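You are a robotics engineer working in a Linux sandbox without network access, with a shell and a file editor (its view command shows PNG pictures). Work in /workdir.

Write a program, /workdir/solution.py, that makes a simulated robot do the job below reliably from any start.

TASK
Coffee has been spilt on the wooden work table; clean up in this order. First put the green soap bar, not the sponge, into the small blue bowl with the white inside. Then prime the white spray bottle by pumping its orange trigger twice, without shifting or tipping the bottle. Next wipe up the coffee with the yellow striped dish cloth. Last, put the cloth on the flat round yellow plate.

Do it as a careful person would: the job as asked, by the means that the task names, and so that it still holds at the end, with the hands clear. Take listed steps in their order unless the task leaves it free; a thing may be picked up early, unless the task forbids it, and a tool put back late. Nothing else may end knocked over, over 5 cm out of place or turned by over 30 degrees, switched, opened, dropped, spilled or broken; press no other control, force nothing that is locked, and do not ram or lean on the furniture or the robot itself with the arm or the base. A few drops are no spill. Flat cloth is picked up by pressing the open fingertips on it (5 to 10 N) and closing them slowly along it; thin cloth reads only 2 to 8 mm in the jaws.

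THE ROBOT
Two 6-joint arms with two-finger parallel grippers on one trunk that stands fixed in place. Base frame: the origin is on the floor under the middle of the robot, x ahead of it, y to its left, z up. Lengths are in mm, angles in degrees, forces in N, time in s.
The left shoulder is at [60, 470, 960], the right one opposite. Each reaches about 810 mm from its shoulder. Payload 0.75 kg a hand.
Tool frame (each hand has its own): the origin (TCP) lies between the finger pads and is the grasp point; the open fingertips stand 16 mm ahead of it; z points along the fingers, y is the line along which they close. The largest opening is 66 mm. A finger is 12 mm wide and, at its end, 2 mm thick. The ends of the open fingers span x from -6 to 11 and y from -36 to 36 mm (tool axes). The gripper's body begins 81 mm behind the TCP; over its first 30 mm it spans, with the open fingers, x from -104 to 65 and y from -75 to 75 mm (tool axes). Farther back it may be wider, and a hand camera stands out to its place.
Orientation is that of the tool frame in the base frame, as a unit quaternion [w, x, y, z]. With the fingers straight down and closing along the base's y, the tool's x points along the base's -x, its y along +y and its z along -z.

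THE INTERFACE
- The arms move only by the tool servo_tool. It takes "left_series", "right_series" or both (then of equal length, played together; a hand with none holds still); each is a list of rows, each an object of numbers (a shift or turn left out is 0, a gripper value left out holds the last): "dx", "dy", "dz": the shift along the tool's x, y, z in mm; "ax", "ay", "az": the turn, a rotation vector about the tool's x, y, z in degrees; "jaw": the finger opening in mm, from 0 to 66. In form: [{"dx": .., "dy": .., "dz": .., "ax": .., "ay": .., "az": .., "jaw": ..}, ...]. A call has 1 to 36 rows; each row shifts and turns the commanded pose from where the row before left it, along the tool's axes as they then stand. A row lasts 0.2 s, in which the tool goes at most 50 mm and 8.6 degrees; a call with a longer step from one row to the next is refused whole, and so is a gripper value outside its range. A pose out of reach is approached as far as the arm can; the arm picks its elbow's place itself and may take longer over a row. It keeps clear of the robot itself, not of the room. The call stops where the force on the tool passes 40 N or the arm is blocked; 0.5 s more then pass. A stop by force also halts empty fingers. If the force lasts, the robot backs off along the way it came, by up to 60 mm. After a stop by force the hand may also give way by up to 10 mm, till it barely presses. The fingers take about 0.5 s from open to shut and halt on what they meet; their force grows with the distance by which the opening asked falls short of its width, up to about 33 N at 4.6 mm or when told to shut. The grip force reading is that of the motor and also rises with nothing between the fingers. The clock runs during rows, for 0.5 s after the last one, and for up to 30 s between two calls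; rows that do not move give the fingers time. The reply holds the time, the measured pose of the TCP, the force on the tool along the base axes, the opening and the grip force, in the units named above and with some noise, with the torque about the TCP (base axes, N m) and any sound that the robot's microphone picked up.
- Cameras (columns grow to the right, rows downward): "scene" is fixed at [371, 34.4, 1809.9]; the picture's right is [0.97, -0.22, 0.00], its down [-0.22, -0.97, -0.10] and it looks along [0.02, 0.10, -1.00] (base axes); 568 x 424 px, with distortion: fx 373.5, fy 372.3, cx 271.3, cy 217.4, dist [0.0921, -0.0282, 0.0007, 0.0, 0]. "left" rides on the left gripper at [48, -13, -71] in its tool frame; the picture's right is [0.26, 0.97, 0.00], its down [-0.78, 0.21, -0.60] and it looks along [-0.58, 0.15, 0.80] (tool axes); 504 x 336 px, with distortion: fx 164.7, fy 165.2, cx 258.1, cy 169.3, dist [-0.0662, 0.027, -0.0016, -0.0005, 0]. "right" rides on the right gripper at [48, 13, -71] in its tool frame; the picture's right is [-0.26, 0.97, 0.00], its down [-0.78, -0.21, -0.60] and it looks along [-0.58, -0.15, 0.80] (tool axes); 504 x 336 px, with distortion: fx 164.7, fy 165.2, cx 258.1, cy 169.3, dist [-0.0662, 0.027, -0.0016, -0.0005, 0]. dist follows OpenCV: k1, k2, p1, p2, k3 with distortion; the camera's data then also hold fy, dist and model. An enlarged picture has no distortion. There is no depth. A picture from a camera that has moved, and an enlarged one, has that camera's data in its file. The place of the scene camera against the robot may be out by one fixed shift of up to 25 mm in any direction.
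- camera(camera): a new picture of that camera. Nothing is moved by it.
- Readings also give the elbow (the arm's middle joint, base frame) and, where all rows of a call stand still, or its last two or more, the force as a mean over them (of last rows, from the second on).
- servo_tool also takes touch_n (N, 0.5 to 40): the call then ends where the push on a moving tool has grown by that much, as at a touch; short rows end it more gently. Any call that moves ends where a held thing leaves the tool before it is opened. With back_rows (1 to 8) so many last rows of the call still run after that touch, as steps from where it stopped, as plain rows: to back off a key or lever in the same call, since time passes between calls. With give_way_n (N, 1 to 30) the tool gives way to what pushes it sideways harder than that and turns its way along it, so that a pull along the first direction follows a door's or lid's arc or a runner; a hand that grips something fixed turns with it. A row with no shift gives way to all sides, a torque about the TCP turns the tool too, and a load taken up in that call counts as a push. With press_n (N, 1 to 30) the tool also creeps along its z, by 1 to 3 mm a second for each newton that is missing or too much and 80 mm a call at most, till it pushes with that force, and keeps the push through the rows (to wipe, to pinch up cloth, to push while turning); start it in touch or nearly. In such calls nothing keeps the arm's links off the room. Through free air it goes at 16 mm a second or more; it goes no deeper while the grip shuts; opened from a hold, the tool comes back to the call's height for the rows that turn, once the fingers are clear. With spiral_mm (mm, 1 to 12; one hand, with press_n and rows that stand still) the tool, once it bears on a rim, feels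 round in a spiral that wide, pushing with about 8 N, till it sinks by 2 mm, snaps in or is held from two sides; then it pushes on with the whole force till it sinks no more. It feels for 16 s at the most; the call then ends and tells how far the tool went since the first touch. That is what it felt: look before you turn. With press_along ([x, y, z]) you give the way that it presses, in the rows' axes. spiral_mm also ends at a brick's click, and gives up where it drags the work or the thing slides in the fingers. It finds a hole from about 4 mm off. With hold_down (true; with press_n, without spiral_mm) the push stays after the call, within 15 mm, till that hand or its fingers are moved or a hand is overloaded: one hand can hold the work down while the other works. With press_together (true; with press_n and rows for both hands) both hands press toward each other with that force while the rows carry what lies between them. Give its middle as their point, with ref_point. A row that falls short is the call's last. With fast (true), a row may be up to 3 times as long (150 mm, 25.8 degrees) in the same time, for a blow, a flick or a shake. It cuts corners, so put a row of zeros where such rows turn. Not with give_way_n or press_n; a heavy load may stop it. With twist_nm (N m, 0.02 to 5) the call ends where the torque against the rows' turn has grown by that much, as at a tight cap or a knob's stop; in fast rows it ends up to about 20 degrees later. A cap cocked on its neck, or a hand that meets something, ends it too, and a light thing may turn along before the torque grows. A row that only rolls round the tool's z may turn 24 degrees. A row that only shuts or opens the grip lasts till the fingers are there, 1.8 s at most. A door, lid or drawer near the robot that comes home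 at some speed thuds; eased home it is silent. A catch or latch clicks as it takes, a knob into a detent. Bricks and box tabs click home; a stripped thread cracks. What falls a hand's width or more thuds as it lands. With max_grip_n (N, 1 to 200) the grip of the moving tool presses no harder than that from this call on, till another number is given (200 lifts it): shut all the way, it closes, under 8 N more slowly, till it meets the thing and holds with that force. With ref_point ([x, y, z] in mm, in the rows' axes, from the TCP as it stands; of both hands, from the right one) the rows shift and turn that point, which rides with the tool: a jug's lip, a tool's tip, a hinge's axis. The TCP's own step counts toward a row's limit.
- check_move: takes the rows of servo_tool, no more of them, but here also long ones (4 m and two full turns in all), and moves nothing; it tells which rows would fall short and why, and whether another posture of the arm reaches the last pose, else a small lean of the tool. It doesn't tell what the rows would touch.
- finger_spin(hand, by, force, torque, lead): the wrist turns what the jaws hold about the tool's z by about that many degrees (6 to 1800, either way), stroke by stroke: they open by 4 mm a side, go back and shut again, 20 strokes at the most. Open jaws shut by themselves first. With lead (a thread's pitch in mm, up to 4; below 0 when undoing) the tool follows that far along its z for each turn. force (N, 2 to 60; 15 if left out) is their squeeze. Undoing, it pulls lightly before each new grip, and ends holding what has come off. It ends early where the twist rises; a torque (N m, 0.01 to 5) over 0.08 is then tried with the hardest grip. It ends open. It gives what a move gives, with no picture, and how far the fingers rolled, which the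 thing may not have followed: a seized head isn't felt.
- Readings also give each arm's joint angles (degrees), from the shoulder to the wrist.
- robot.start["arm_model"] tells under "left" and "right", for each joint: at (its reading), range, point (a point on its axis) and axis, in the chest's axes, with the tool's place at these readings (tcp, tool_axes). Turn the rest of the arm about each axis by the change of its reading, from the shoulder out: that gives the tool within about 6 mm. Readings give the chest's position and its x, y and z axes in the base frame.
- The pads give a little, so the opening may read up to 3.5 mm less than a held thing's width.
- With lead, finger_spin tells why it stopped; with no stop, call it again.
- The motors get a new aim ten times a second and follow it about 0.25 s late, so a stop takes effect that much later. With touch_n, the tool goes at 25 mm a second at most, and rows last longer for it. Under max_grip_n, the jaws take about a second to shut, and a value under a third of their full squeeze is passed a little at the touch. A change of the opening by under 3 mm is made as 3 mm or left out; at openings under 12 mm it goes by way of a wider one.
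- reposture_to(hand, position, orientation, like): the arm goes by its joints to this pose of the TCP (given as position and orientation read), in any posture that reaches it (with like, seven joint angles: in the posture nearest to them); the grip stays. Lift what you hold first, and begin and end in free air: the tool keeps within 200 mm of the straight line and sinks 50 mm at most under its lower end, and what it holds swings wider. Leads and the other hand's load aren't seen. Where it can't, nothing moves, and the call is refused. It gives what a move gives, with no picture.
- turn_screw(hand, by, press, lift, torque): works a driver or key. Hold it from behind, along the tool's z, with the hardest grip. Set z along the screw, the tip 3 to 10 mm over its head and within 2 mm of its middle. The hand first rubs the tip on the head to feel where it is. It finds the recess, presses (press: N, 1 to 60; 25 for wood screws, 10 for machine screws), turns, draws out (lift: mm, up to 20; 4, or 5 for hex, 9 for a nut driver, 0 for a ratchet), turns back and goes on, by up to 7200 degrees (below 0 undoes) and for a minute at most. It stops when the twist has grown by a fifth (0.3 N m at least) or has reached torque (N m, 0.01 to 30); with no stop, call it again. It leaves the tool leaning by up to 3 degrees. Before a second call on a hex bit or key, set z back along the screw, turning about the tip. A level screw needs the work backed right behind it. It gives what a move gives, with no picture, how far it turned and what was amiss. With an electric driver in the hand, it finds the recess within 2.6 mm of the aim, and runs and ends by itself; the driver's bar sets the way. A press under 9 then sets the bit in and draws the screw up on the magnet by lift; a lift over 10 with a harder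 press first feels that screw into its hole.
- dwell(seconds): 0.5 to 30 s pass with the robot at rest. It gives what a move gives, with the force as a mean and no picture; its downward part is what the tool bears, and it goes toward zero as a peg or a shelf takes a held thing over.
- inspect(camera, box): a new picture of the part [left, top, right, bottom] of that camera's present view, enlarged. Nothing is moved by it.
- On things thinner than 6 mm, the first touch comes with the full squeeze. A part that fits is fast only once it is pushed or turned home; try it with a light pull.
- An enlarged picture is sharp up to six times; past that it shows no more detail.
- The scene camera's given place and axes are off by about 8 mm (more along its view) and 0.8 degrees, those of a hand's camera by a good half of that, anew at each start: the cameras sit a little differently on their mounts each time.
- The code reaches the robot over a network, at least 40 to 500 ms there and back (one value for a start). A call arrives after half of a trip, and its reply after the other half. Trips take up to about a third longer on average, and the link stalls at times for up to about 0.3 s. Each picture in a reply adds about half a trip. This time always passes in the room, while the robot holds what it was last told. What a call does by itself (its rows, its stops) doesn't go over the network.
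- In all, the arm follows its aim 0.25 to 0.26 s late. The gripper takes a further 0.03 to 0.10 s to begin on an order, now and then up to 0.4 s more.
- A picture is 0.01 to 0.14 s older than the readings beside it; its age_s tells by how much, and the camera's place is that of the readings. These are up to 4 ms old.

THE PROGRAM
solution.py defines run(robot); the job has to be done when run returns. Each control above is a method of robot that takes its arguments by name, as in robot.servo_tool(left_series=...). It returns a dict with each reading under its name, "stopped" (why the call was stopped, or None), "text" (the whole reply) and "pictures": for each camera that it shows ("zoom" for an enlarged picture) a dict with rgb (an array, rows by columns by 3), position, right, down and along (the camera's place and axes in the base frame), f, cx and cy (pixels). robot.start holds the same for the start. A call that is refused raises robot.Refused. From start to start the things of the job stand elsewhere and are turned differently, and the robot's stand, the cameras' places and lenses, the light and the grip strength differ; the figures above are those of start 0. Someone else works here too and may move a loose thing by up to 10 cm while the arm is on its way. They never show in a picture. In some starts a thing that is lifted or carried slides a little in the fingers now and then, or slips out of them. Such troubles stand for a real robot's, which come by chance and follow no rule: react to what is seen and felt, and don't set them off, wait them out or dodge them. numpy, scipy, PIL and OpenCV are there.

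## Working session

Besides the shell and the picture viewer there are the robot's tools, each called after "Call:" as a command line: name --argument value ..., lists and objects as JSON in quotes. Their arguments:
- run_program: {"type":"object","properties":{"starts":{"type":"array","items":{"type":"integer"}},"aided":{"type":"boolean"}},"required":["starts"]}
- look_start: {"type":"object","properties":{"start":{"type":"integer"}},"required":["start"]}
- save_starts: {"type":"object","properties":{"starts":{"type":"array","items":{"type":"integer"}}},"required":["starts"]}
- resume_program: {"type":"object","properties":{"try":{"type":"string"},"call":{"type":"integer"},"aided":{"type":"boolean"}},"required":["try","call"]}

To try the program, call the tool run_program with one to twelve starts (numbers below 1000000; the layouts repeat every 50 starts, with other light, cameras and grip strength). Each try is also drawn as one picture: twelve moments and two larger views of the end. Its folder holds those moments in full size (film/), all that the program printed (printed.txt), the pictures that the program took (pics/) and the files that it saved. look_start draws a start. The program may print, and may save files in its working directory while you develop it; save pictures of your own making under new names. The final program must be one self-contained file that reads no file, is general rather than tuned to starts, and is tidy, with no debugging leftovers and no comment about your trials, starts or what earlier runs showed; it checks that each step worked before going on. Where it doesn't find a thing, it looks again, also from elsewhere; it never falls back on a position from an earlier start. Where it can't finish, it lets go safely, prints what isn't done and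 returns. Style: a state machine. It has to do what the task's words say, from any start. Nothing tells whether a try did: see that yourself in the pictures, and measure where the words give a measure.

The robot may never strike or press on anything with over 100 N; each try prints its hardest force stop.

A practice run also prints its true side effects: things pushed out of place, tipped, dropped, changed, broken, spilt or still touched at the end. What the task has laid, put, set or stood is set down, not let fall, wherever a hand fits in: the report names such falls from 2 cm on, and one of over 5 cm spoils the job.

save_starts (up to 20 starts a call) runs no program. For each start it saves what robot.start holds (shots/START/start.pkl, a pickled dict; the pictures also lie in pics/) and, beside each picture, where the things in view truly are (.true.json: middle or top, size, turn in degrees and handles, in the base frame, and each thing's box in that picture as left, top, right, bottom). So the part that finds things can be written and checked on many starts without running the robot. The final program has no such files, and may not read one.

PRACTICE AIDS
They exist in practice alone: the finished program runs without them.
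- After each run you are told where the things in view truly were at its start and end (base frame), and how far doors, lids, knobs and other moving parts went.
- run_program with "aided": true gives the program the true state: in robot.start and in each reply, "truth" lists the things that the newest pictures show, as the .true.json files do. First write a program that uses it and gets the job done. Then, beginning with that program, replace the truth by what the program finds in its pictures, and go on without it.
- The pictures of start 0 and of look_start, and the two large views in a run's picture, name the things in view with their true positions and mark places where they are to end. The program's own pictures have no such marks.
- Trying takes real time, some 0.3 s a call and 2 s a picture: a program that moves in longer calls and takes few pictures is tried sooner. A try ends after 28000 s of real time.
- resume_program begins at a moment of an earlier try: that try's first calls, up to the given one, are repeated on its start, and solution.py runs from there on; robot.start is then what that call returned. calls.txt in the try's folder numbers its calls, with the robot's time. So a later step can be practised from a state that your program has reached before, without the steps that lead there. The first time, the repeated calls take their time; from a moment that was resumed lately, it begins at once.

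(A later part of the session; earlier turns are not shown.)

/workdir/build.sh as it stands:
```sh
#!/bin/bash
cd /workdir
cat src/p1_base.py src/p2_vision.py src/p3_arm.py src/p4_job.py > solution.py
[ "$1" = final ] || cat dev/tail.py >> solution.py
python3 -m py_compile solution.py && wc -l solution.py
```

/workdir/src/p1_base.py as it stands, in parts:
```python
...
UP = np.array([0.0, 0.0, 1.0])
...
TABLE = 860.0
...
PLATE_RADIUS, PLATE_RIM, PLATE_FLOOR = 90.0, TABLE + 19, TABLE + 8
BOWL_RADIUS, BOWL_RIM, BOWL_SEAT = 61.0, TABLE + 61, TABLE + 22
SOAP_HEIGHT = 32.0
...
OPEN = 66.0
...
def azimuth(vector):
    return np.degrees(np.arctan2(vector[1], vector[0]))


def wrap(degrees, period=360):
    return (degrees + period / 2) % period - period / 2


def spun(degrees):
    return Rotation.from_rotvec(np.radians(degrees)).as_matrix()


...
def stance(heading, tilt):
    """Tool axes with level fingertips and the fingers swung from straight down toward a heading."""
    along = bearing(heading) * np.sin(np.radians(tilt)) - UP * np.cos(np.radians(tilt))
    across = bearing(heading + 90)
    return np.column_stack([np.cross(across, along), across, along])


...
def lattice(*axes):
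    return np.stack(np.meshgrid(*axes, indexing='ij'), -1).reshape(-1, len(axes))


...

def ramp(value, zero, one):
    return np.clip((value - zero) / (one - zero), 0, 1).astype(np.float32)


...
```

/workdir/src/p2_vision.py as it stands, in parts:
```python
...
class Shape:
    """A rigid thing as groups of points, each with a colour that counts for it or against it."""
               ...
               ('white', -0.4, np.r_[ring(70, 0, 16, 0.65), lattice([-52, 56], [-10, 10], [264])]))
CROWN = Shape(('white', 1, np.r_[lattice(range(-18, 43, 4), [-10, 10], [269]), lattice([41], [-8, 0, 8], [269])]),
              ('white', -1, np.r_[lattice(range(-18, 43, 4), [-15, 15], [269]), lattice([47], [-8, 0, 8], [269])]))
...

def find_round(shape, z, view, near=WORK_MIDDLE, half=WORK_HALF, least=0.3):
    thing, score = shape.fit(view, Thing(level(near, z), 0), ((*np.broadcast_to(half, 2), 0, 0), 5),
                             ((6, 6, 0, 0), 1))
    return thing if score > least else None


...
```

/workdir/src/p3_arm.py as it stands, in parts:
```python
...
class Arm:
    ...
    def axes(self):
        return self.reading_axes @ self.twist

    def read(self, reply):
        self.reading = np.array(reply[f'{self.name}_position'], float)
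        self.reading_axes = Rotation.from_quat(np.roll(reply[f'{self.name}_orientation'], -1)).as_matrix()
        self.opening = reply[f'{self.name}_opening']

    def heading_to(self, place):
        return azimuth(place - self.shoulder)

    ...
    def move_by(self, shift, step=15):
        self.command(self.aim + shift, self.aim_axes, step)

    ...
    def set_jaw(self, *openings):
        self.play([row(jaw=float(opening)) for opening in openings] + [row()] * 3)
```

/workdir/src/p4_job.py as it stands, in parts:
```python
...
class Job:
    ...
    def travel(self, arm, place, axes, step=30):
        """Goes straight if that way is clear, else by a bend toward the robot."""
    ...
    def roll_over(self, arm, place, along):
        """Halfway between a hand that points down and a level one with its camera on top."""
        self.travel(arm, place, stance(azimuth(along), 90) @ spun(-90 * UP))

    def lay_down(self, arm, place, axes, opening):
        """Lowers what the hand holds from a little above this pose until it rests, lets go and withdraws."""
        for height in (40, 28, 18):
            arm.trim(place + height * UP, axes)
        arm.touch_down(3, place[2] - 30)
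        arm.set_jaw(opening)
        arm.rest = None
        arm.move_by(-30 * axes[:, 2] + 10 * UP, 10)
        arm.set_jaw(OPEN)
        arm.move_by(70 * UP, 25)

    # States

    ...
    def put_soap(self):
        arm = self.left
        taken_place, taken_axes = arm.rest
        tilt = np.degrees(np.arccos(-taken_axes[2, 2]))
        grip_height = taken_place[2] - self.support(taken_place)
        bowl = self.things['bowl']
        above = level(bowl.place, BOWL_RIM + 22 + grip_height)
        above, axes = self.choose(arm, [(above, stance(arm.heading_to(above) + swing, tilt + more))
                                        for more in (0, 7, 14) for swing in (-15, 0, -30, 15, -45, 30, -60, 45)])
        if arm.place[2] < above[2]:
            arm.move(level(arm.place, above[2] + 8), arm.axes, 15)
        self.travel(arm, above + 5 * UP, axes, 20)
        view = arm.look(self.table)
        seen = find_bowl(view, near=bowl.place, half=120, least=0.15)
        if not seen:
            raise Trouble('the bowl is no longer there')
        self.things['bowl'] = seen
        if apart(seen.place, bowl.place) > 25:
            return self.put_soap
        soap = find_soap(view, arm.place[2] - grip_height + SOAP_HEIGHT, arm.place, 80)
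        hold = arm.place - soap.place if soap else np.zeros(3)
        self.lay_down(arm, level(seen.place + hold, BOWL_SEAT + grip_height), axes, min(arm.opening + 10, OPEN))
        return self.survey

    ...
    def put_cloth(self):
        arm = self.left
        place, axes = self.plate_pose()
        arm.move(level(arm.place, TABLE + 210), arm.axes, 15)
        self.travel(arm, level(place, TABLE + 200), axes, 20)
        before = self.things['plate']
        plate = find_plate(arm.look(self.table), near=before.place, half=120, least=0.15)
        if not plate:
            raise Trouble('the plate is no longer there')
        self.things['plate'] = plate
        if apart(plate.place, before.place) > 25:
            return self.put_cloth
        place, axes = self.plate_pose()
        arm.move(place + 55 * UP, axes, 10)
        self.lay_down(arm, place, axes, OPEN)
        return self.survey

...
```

```bash
cd /workdir; python3 - <<'E'
s=open('src/p2_vision.py').read()
a=s.index("CROWN = Shape"); b=s.index("def find_round")
s=s[:a]+'''CROWN = Shape(('white', 1, rectangle(-18, 41, 10, [269])), ('white', -1, rectangle(-22, 47, 15, [269])))
SOAP = Shape(('soap', 1, rectangle(-36, 36, 24, [-2, -28])), ('soap', -1, rectangle(-43, 43, 31, [-2, -28])))


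'''+s[b:]
open('src/p2_vision.py','w').write(s)
s=open('src/p1_base.py').read()
s=s.replace('''def ramp(''','''def rectangle(back, front, half_width, heights):
    """Points along the sides of a rectangle at each height, leaving out the corners."""
    return np.r_[lattice(np.linspace(back + 6, front - 6, 14), [-half_width, half_width], heights),
                 lattice([back, front], np.linspace(-0.6, 0.6, 7) * half_width, heights)]


def ramp(''')
open('src/p1_base.py','w').write(s)
E
./build.sh; cd dev; python3 t1.py | sed -e 's/\[0.*z .*plate/ plate/; s/bowl=.*bottle/bottle/; s/cloth.*//' | paste - - 
```

```text
966 solution.py
0  plate=[ 7. 13.] bottle=[11.  7.]-89 soap=[10. 18.]100 	1  plate=[  6. -11.] bottle=[  5. -14.]-88 soap=[  6. -10.]90 
2  plate=[11. 14.] bottle=[12. 10.]-90 soap=[12. 18.]89 	3  plate=[-13.  16.] bottle=[-11.  14.]-89 soap=[-11.  16.]90 
4  plate=[21. 14.] bottle=[16. 10.]-86 soap=[22. 14.]91 	5  plate=[-2. 26.] bottle=[-2. 20.]-91 soap=[ 0. 27.]90 
6  plate=[36.  4.] bottle=[35. -4.]-89 soap=[38.  4.]90 	7  plate=[ -5. -16.] bottle=[ -6. -11.]-89 soap=[-6. -3.]88 
8  plate=[10. -8.] bottle=[10. -8.]-89 soap=[18.  8.]177 	9  plate=[ 0. -7.] bottle=[ -1. -10.]-91 soap=[ 1. -8.]89 
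10  plate=[-16.   9.] bottle=[-14.   4.]-93 soap=[-16.   6.]89 	11  plate=[0. 9.] bottle=[ 2. 10.]-91 soap=[-0.  9.]88 
12  plate=[-27. -16.] bottle=[-26. -12.]-88 soap=[-28.  -9.]90 	13  plate=[5. 4.] bottle=[2. 4.]-91 soap=[ 4. 20.]88 
14  plate=[ 6. 10.] bottle=[ 8. 17.]-88 soap=[16. 36.]177 	15  plate=[-12.  12.] bottle=[-12.   7.]-89 soap=[-11.  19.]90 
16  plate=[15. -6.] bottle=[ 10. -12.]-93 soap=[ 4. 18.]-1 	17  plate=[15. 15.] bottle=[ 9. 15.]-89 soap=[15. 15.]90 
18  plate=[-5.  1.] bottle=[ 2. -0.]-87 soap=[-5.  3.]92 	19  plate=[22. 18.] bottle=[20. 13.]-90 soap=[23. 18.]89 
20  plate=[ 6. 18.] bottle=[ 4. 11.]-92 soap=[ 5. 26.]87 	21  plate=[15.  7.] bottle=[16.  2.]-91 soap=[14.  8.]89 
22  plate=[-26.   4.] bottle=[-20.   2.]-88 soap=[-27.   4.]87 	23  plate=[16. 14.] bottle=[13. 15.]-89 soap=[24. 26.]170 
24  plate=[-19.   0.] bottle=[-18.   0.]-91 soap=[-20.   7.]90 	25  plate=[18. 13.] bottle=[25.  8.]-89 soap=[18. 19.]88 
26  plate=[ 3. -4.] bottle=[  4. -10.]-89 soap=[ 3. -4.]91 	27  plate=[23.  9.] bottle=[22.  2.]-89 soap=[24. 10.]88 
28  plate=[-1. 14.] bottle=[-3.  4.]-89 soap=[-2. 14.]90 	29  plate=[3. 7.] bottle=[ 4. 12.]-90 soap=[ 2. 18.]93 
30  plate=[-12.   5.] bottle=[-10.   3.]-89 soap=[-12.  10.]90 	31  plate=[-8. 24.] bottle=[-13.  20.]-89 soap=[-8. 22.]89 
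32  plate=[  0. -12.] bottle=[ -5. -11.]-88 soap=[ -1. -12.]90 	33  plate=[4. 3.] bottle=[ 6. -0.]-90 soap=[3. 5.]88 
34  plate=[-5. 22.] bottle=[ 7. 16.]-88 soap=[-5. 20.]88 	35  plate=[-4.  8.] bottle=[-6.  4.]-90 soap=[ 5. 14.]79 
36  plate=[ 3. -5.] bottle=[4. 2.]-90 soap=[ 5. -0.]88 	37  plate=[-21.   6.] bottle=[-18.  -3.]-90 soap=[-18.   7.]89 
38  plate=[-2. 16.] bottle=[-2. 12.]-88 soap=[-4. 29.]86 	39  plate=[ 5. 18.] bottle=[14. 10.]-89 soap=[ 5. 18.]90 
```

Call:
run_program --starts '[0]' --aided true

```text
start 0: the program ran to its end; ended at 182 s after 83 calls; force stops 0; side effects: none; picture: runs/014_start0/film.png
truly, at the start (base frame, mm): olive oil soap bar middle [520.0, 370.0, 884.0], turned -90.0 degrees; grater bowl top [436.0, 196.0, 867.0], turned 9.0 degrees; spray bottle trigger middle [590.0, 131.0, 1085.0], turned to -0.0 degrees (shut 0.0, open 20.0); dish cloth middle [510.0, -117.0, 862.0], its own corners [[398.0, -67.0, 861.0], [399.0, -68.0, 863.0], [614.0, -63.0, 863.0], [616.0, -61.0, 861.0]], 54% lying open; side plate middle [520.0, 370.0, 869.0], turned -90.0 degrees; small blue bowl middle [436.0, 196.0, 891.0], turned 9.0 degrees; spray bottle middle [590.0, 167.0, 995.0], turned 90.0 degrees; almond middle [497.0, 566.0, 875.0], turned 64.0 degrees; almond middle [465.0, 583.0, 875.0], turned 95.0 degrees; work table right drawer middle [590.0, 145.0, 731.0], slid to 0.0 (shut 0.0, open 340.0); almond middle [530.0, 568.0, 875.0], turned 74.0 degrees; almond middle [472.0, 612.0, 875.0], turned -21.0 degrees
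truly, at the end (base frame, mm): olive oil soap bar middle [439.0, 194.0, 913.0], turned -50.0 degrees; grater bowl top [438.0, 194.0, 867.0], turned 13.0 degrees; spray bottle trigger middle [590.0, 131.0, 1085.0], turned to -0.0 degrees (shut 0.0, open 20.0); dish cloth middle [510.0, -117.0, 862.0], its own corners [[398.0, -67.0, 861.0], [399.0, -68.0, 863.0], [614.0, -63.0, 863.0], [616.0, -61.0, 861.0]], 54% lying open; side plate middle [520.0, 370.0, 869.0], turned -90.0 degrees; small blue bowl middle [438.0, 194.0, 891.0], turned 13.0 degrees; tomato jar middle [486.0, -389.0, 902.0], turned -87.0 degrees; spray bottle middle [590.0, 167.0, 995.0], turned 90.0 degrees; tomato jar middle [485.0, -517.0, 902.0], turned -110.0 degrees
truly, parts that move: spray bottle trigger turns from 0 (shut) to 20 (open) degrees: -0 at the start, -0 to -0 on the way, -0 at the end; work table right drawer slides from 0 (shut) to 340 (open) mm: 0 at the start, 0 to 0 on the way, 0 at the end; almond cracker lever turns from -75 (shut) to 3 (open) degrees: -75 at the start, -75 to -75 on the way, -75 at the end; citrus press ram slides from 0 (shut) to 75 (open) mm: -0 at the start, -0 to -0 on the way, -0 at the end
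prime: the left hand fell short of its goal
prime: the left hand fell short of its goal
prime: the left hand fell short of its goal
prime: the left hand fell short of its goal
prime: the left hand fell short of its goal
prime: the left hand fell short of its goal
prime: the left hand fell short of its goal
prime: the left hand fell short of its goal
prime: tried too often
prime: tried too often
prime: tried too often
Not done: pumping the trigger twice; wiping up the coffee; putting the cloth on the plate
```

```bash
cd /workdir; cut -c1-260 runs/014_start0/log.txt | head -72
```

```text
   3.0 #1 l begin/park/travel/move P=[ 171.8  234.3 1019.7] e=[ 1.8 -0.7 -0.3] F=[  7. -12.   4.] q=[ 65 -18 116   0  82   0] j=66.1 
   4.7 #2 l begin/set_jaw P=[ 171.1  234.3 1019.5] e=[ 1.1 -0.7 -0.5] F=[  6. -11.   3.] q=[ 65 -18 116   0  82   0] j=66.1 
   7.7 #3 r begin/park/travel/move P=[ 169.2 -235.1 1018.7] e=[-0.8 -0.1 -1.3] F=[ 7. 11.  4.] q=[ 65 -18 117   0  82   1] j=66.1 
   9.4 #4 r begin/set_jaw P=[ 169.  -235.2 1018.5] e=[-1.  -0.2 -1.5] F=[ 6. 11.  4.] q=[ 65 -18 117   0  82   1] j=66.1 
   9.4       truth l soap bar=[520.0, 370.0, 884.0]/-90.0/0 dish cloth=[510.0, -117.0, 862.0]// side plate=[520.0, 370.0, 869.0]/-90.0/0  blue bowl=[436.0, 196.0, 891.0]/9.0/0 ray bottle=[590.0, 167.0, 995.0]/90.0/0
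   9.4    scene v0
   9.4       truth l soap bar=[520.0, 370.0, 884.0]/-90.0/0 dish cloth=[510.0, -117.0, 862.0]// side plate=[520.0, 370.0, 869.0]/-90.0/0  blue bowl=[436.0, 196.0, 891.0]/9.0/0 ray bottle=[590.0, 167.0, 995.0]/90.0/0
   9.4    scene v1
   9.4    find_plate [527. 382. 879.] yaw 0 [0.73]
   9.4    find_bowl [444. 203. 921.] yaw 0 [0.62]
   9.4    find_bottle [601. 177. 860.] yaw -90 [0.82, 0.48]
   9.4    find_cloth [ 519.5 -116.9  868. ] n=5900 depth=53 []
   9.4    find_soap [527.5 381.  900. ] yaw 89 [0.41]
   9.4    find_spill [538.2  40.  860. ] n=1138 depth=30 []
  15.5 #7 l take_soap/travel/move P=[ 525.8  406.2 1007.1] e=[-2.1  1.2  0.2] F=[-22.   0.  -7.] q=[  1  22  71  15  87 -90] j=66.1 
  15.5       truth l soap bar=[520.0, 370.0, 884.0]/-90.0/0 dish cloth=[510.0, -117.0, 862.0]// side plate=[520.0, 370.0, 869.0]/-90.0/0 ray bottle=[590.0, 167.0, 995.0]/90.0/0  blue bowl=[436.0, 196.0, 891.0]/9.0/0
  15.5    look v2  shift=[ 9.3 13.9  3.9] twist=[-1.1 -1.1  3.5] P=[ 535.1  420.1 1011. ] level=2.1 mount=[ 38.   -9.6 -64.9] 0.88 white=[247. 255. 255.]
  15.5    find_soap [532.  382.5 900. ] yaw 90 [0.61]
  19.2 #9 l take_soap/trim P=[534.9 397.6 973.7] e=[0.8 2.7 5.6] F=[4. 1. 7.] q=[  4  23  76  14  80 -85] j=66.1 
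  19.2       truth l soap bar=[520.0, 370.0, 884.0]/-90.0/0 dish cloth=[510.0, -117.0, 862.0]// side plate=[520.0, 370.0, 869.0]/-90.0/0  blue bowl=[436.0, 196.0, 891.0]/9.0/0 ray bottle=[590.0, 167.0, 995.0]/90.0/0
  19.2    look v3  shift=[11.2 12.9  5.1] twist=[-0.2 -1.   3.3] P=[536.8 396.6 974.9] level=-0.2 mount=[ 37.9  -9.6 -64.9] 0.90 white=[241. 250. 255.]
  19.2    find_soap [528. 385. 900.] yaw 90 [0.58]
  22.5 #11 l take_soap/trim P=[526.9 389.5 939.6] e=[-0.3  0.   1.1] F=[11. -1.  5.] q=[  6  23  83  14  74 -85] j=66.1 
  22.5       truth l soap bar=[520.0, 370.0, 884.0]/-90.0/0 dish cloth=[510.0, -117.0, 862.0]// side plate=[520.0, 370.0, 869.0]/-90.0/0  blue bowl=[436.0, 196.0, 891.0]/9.0/0 ray bottle=[590.0, 167.0, 995.0]/90.0/0
  22.5    look v4  shift=[ 7.8 11.8  3. ] twist=[-1. -1.  3.] P=[523.5 388.4 937.5] level=-0.1 mount=[ 37.9  -9.6 -64.9] 0.90 white=[252. 255. 255.]
  22.5    find_soap [527.  383.5 900. ] yaw 90 [0.67]
  25.6 #13 l take_soap/trim P=[525.2 386.4 930.6] e=[-2.1  0.5  5. ] F=[-4.  0.  3.] q=[  6  24  83  14  73 -85] j=66.1 
  25.6       truth l soap bar=[520.0, 370.0, 884.0]/-90.0/0 dish cloth=[510.0, -117.0, 862.0]// side plate=[520.0, 370.0, 869.0]/-90.0/0  blue bowl=[436.0, 196.0, 891.0]/9.0/0 ray bottle=[590.0, 167.0, 995.0]/90.0/0
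  25.6    look v5  shift=[ 8.5 12.3  3.6] twist=[-0.9 -1.   3.1] P=[525.9 386.9 931.2] level=0.3 mount=[ 37.9  -9.6 -64.9] 0.90 white=[249. 255. 255.]
  25.6    find_soap [526.3 383.8 900. ] yaw 91 [0.67]
  28.5 #15 l take_soap/trim P=[529.2 383.4 917. ] e=[0.8 0.6 6.8] F=[4. 0. 7.] q=[  6  25  84  15  70 -86] j=66.1 
  29.7 #16 l take_soap/trim P=[526.9 380.8 904.7] e=[1.3 0.7 6. ] F=[0. 0. 4.] q=[  6  26  86  15  68 -85] j=66.1 
  30.9 #17 l take_soap/trim P=[526.2 376.9 896.3] e=[ 1.1 -0.4  6.5] F=[0. 2. 5.] q=[  7  27  86  15  68 -85] j=66.1 
  32.7 #18 l take_soap/set_jaw P=[526.4 376.9 895.9] e=[ 1.3 -0.4  6.1] F=[11.  0. 11.] q=[  7  27  86  15  67 -85] j=54.2 
  34.5 #19 l take_soap/move_by P=[521.3 377.6 923.6] e=[ -3.8   0.3 -21.2] F=[ -2.  -0. -11.] q=[  7  26  82  15  75 -83] j=54.2 
  36.2 #20 l put_soap/move P=[519.6 378.4 960.1] e=[ -1.7   0.8 -18.7] F=[ -2.  -1. -11.] q=[  7  25  76  15  84 -82] j=54.2 
  39.2 #21 l put_soap/travel/move P=[445.7 205.9 963. ] e=[  1.7   2.9 -12.8] F=[14. -8. -2.] q=[ 34  16  90   5  63 -14] j=54.2 
  39.2       truth l soap bar=[433.0, 197.0, 952.0]/-51.0/2 dish cloth=[510.0, -117.0, 862.0]// side plate=[520.0, 370.0, 869.0]/-90.0/0  blue bowl=[436.0, 196.0, 891.0]/9.0/0 ray bottle=[590.0, 167.0, 995.0]/90.0/0
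  39.2    look v6  shift=[8. 8. 2.] twist=[ 0.1 -1.6  3.2] P=[445.2 201.6 961.4] level=-1.4 mount=[ 37.9  -9.6 -64.9] 0.90 white=[244. 248. 249.]
  39.2    find_bowl [446. 204. 921.] yaw 0 [0.26]
  39.2    find_soap [441.5 206.3 965.5] yaw 127 [0.52]
  42.2 #23 l put_soap/lay_down/trim P=[448.2 198.  957.1] e=[ 0.2  1.6 -5.6] F=[10. -6.  2.] q=[ 35  16  91   4  60 -13] j=54.2 
  43.4 #24 l put_soap/lay_down/trim P=[449.9 198.1 949.7] e=[0.4 0.3 6.2] F=[ 3. -3.  6.] q=[ 35  16  92   4  58 -14] j=54.2 
  44.8 #25 l put_soap/lay_down/trim P=[450.3 199.  928.8] e=[1.  0.  7.1] F=[-1.  1.  5.] q=[ 35  18  93   4  56 -14] j=54.2 
  46.0 #26 l put_soap/lay_down/touch_down/move_by P=[449.7 199.5 925.5] e=[0.4 0.5 6.8] F=[ 3. -2.  6.] q=[ 35  18  94   4  56 -14] j=54.2 
  47.3 #27 l put_soap/lay_down/touch_down/move_by P=[449.5 199.4 923.1] e=[0.2 0.4 7.4] F=[ 2. -2. 10.] q=[ 35  18  94   4  55 -14] j=54.2 
  48.5 #28 l put_soap/lay_down/touch_down/move_by P=[450.  199.1 922.9] e=[ 0.7  0.1 10.2] F=[ 3. -3. 16.] q=[ 35  18  94   4  55 -14] j=54.2 
  49.7 #29 l put_soap/lay_down/touch_down/move_by P=[450.7 198.6 922.8] e=[ 1.4 -0.4 13.1] F=[ 4. -4. 18.] q=[ 35  18  94   4  55 -14] j=54.2 
  51.6 #30 l put_soap/lay_down/set_jaw P=[448.9 199.7 914.2] e=[-0.4  0.7  4.5] F=[-5.  3.  2.] q=[ 35  18  95   4  54 -14] j=64.4 
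  53.4 #31 l put_soap/lay_down/move_by P=[439.7 205.7 930.9] e=[ -4.6   0.8 -17.8] F=[ -2.   1. -10.] q=[ 35  17  93   4  60 -14] j=64.4 
  55.0 #32 l put_soap/lay_down/set_jaw P=[440.1 205.9 931.7] e=[ -4.2   1.  -17. ] F=[ 1. -1. -9.] q=[ 35  17  93   4  60 -14] j=64.4 
  56.6 #33 l put_soap/lay_down/move_by P=[ 442.3  204.7 1001.2] e=[ -2.   -0.2 -17.5] F=[ -0.  -0. -10.] q=[ 35  14  84   4  72 -13] j=64.4 
  59.5 #34 l survey/park/travel/move P=[ 175.1  233.6 1018.2] e=[ 5.1 -1.4 -1.8] F=[  6. -12.   2.] q=[ 67 -15 115  -1  83   5] j=64.4 
  59.5       truth l soap bar=[439.0, 194.0, 913.0]/-50.0/1 dish cloth=[510.0, -117.0, 862.0]// side plate=[520.0, 370.0, 869.0]/-90.0/0  blue bowl=[438.0, 194.0, 891.0]/13.0/0 ray bottle=[590.0, 167.0, 995.0]/90.0/0
  59.5    scene v7
  59.5    find_plate [527. 382. 879.] yaw 0 [0.73]
  59.5    find_bowl [446. 201. 921.] yaw 0 [0.52]
  59.5    find_bottle [601. 177. 860.] yaw -90 [0.82, 0.48]
  59.5    find_cloth [ 519.6 -116.9  868. ] n=5906 depth=53 []
  59.5    find_soap [449.6 202.6 900. ] yaw 125 [0.47]
  65.3 #36 l prime/roll_over/travel/move P=[ 341.3  186.1 1081.2] e=[-74.7  24.1 -19.8] F=[-3.  9. -0.] q=[  61  -21  136 -101   29  175] j=64.4  left hand out of reach, approached as far as the arm can=row 18 (row 18: joint 6 at its end (1 is at the shoulder)
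  67.0 #37 l recover/set_jaw P=[ 341.3  185.9 1081.6] e=[ 0.  -0.2  0.4] F=[-3.  9.  1.] q=[  61  -21  136 -101   29  175] j=64.4 
  68.6 #38 r recover/set_jaw P=[ 168.  -235.9 1020. ] e=[-2.  -0.9  0. ] F=[0. 1. 0.] q=[ 65 -19 117   0  81   0] j=66.1 
  73.0 #39 l survey/park/travel/move P=[ 172.3  234.9 1018.5] e=[ 2.3 -0.1 -1.5] F=[-4. 11. -7.] q=[ 67 -16 116   0  82   6] j=64.4 
  73.0       truth l soap bar=[439.0, 194.0, 913.0]/-50.0/1 dish cloth=[510.0, -117.0, 862.0]// side plate=[520.0, 370.0, 869.0]/-90.0/0  blue bowl=[438.0, 194.0, 891.0]/13.0/0 ray bottle=[590.0, 167.0, 995.0]/90.0/0
  73.0    scene v8
  73.0    find_plate [527. 382. 879.] yaw 0 [0.73]
  73.0    find_bowl [446. 201. 921.] yaw 0 [0.52]
  73.0    find_bottle [601. 177. 860.] yaw -89 [0.82, 0.48]
  73.0    find_cloth [ 519.3 -116.9  868. ] n=5900 depth=53 []
  73.0    find_soap [449.7 202.3 900. ] yaw 125 [0.47]
  78.9 #41 l prime/roll_over/travel/move P=[ 345.2  181.3 1079.4] e=[-71.1  22.6 -21.6] F=[-3. 10. -0.] q=[  61  -19  134 -101   29  175] j=64.4  left hand out of reach, approached as far as the arm can=row 18 (row 18: joint 6 at its end (1 is at the shoulder)
```

```bash
cd /workdir; python3 - <<'E'
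s=open('src/p4_job.py').read()
s=s.replace("""        self.travel(arm, place, stance(azimuth(along), 90) @ spun(-90 * UP))""",
"""        way = 1 if wrap(azimuth(along) - arm.heading_to(place)) > 0 else -1
        self.travel(arm, place, stance(azimuth(along), 90) @ spun(90 * way * UP))""")
s=s.replace("def lay_down(self, arm, place, axes, opening):","def lay_down(self, arm, place, axes):")
s=s.replace("""        arm.set_jaw(opening)
        arm.rest = None
        arm.move_by(-30 * axes[:, 2] + 10 * UP, 10)
        arm.set_jaw(OPEN)
        arm.move_by(70 * UP, 25)
""","""        arm.set_jaw(OPEN)
        arm.rest = None
        arm.move_by(-30 * axes[:, 2] + 90 * UP)
""")
s=s.replace(", axes, min(arm.opening + 10, OPEN))",", axes)").replace("self.lay_down(arm, place, axes, OPEN)","self.lay_down(arm, place, axes)")
s=s.replace("BOWL_RIM + 22 + grip_height","BOWL_RIM + 30 + grip_height")
open('src/p4_job.py','w').write(s)
s=open('src/p1_base.py').read()
s=s.replace("TABLE + 61, TABLE + 22","TABLE + 61, TABLE + 37")
open('src/p1_base.py','w').write(s)
E
./build.sh
```

```text
965 solution.py
```

Call:
run_program --starts '[0]' --aided true

```text
start 0: the program ran to its end; ended at 392 s after 195 calls; force stops 1, the hardest at 40 N; side effects: none; picture: runs/015_start0/film.png
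truly, at the start (base frame, mm): olive oil soap bar middle [520.0, 370.0, 884.0], turned -90.0 degrees; grater bowl top [436.0, 196.0, 867.0], turned 9.0 degrees; spray bottle trigger middle [590.0, 131.0, 1085.0], turned to -0.0 degrees (shut 0.0, open 20.0); dish cloth middle [510.0, -117.0, 862.0], its own corners [[398.0, -67.0, 861.0], [399.0, -68.0, 863.0], [614.0, -63.0, 863.0], [616.0, -61.0, 861.0]], 54% lying open; side plate middle [520.0, 370.0, 869.0], turned -90.0 degrees; small blue bowl middle [436.0, 196.0, 891.0], turned 9.0 degrees; spray bottle middle [590.0, 167.0, 995.0], turned 90.0 degrees; almond middle [497.0, 566.0, 875.0], turned 64.0 degrees; almond middle [465.0, 583.0, 875.0], turned 95.0 degrees; work table right drawer middle [590.0, 145.0, 731.0], slid to 0.0 (shut 0.0, open 340.0); almond middle [530.0, 568.0, 875.0], turned 74.0 degrees; almond middle [472.0, 612.0, 875.0], turned -21.0 degrees
truly, at the end (base frame, mm): olive oil soap bar middle [435.0, 194.0, 914.0], turned -49.0 degrees; grater bowl top [435.0, 194.0, 867.0], turned 12.0 degrees; spray bottle trigger middle [594.0, 125.0, 1085.0], turned to -0.0 degrees (shut 0.0, open 20.0); dish cloth middle [525.0, -91.0, 877.0], its own corners [[519.0, -36.0, 862.0], [507.0, -38.0, 861.0], [543.0, -81.0, 861.0], [537.0, -114.0, 861.0]], 23% lying open; side plate middle [520.0, 370.0, 869.0], turned -90.0 degrees; small blue bowl middle [435.0, 194.0, 891.0], turned 12.0 degrees; tomato jar middle [486.0, -389.0, 902.0], turned -87.0 degrees; tomato jar middle [485.0, -517.0, 902.0], turned -110.0 degrees; spray bottle middle [592.0, 161.0, 995.0], turned 93.0 degrees
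truly, parts that move: spray bottle trigger turns from 0 (shut) to 20 (open) degrees: -0 at the start, -0 to 20 on the way, -0 at the end; work table right drawer slides from 0 (shut) to 340 (open) mm: 0 at the start, 0 to 0 on the way, 0 at the end; almond cracker lever turns from -75 (shut) to 3 (open) degrees: -75 at the start, -75 to -75 on the way, -75 at the end; citrus press ram slides from 0 (shut) to 75 (open) mm: -0 at the start, -0 to -0 on the way, -0 at the end; citrus press lever turns from 0 (shut) to 100 (open) degrees: -0 at the start, -0 to -0 on the way, -0 at the end; clock pendulum turns from -14 (shut) to 14 (open) degrees: 0 at the start, 0 to 0 on the way, 0 at the end
hand_over: the cloth did not get into the left hand
take_cloth: the left hand cannot get there
put_cloth: the left hand fell short of its goal
take_cloth: the left hand fell short of its goal
take_cloth: stopped in row 3 (left hand): the arm was blocked (hand on the other arm); the commanded pose is now the measured one
survey: stopped in row 3 (left hand): the force on the tool passed its limit at 40 N (the readings are from after the stop) (hand on the other arm); the commanded pose is now the measured one
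take_cloth: the left hand cannot get there
take_cloth: tried too often
take_cloth: tried too often
take_cloth: tried too often
take_cloth: tried too often
Not done: putting the cloth on the plate
```

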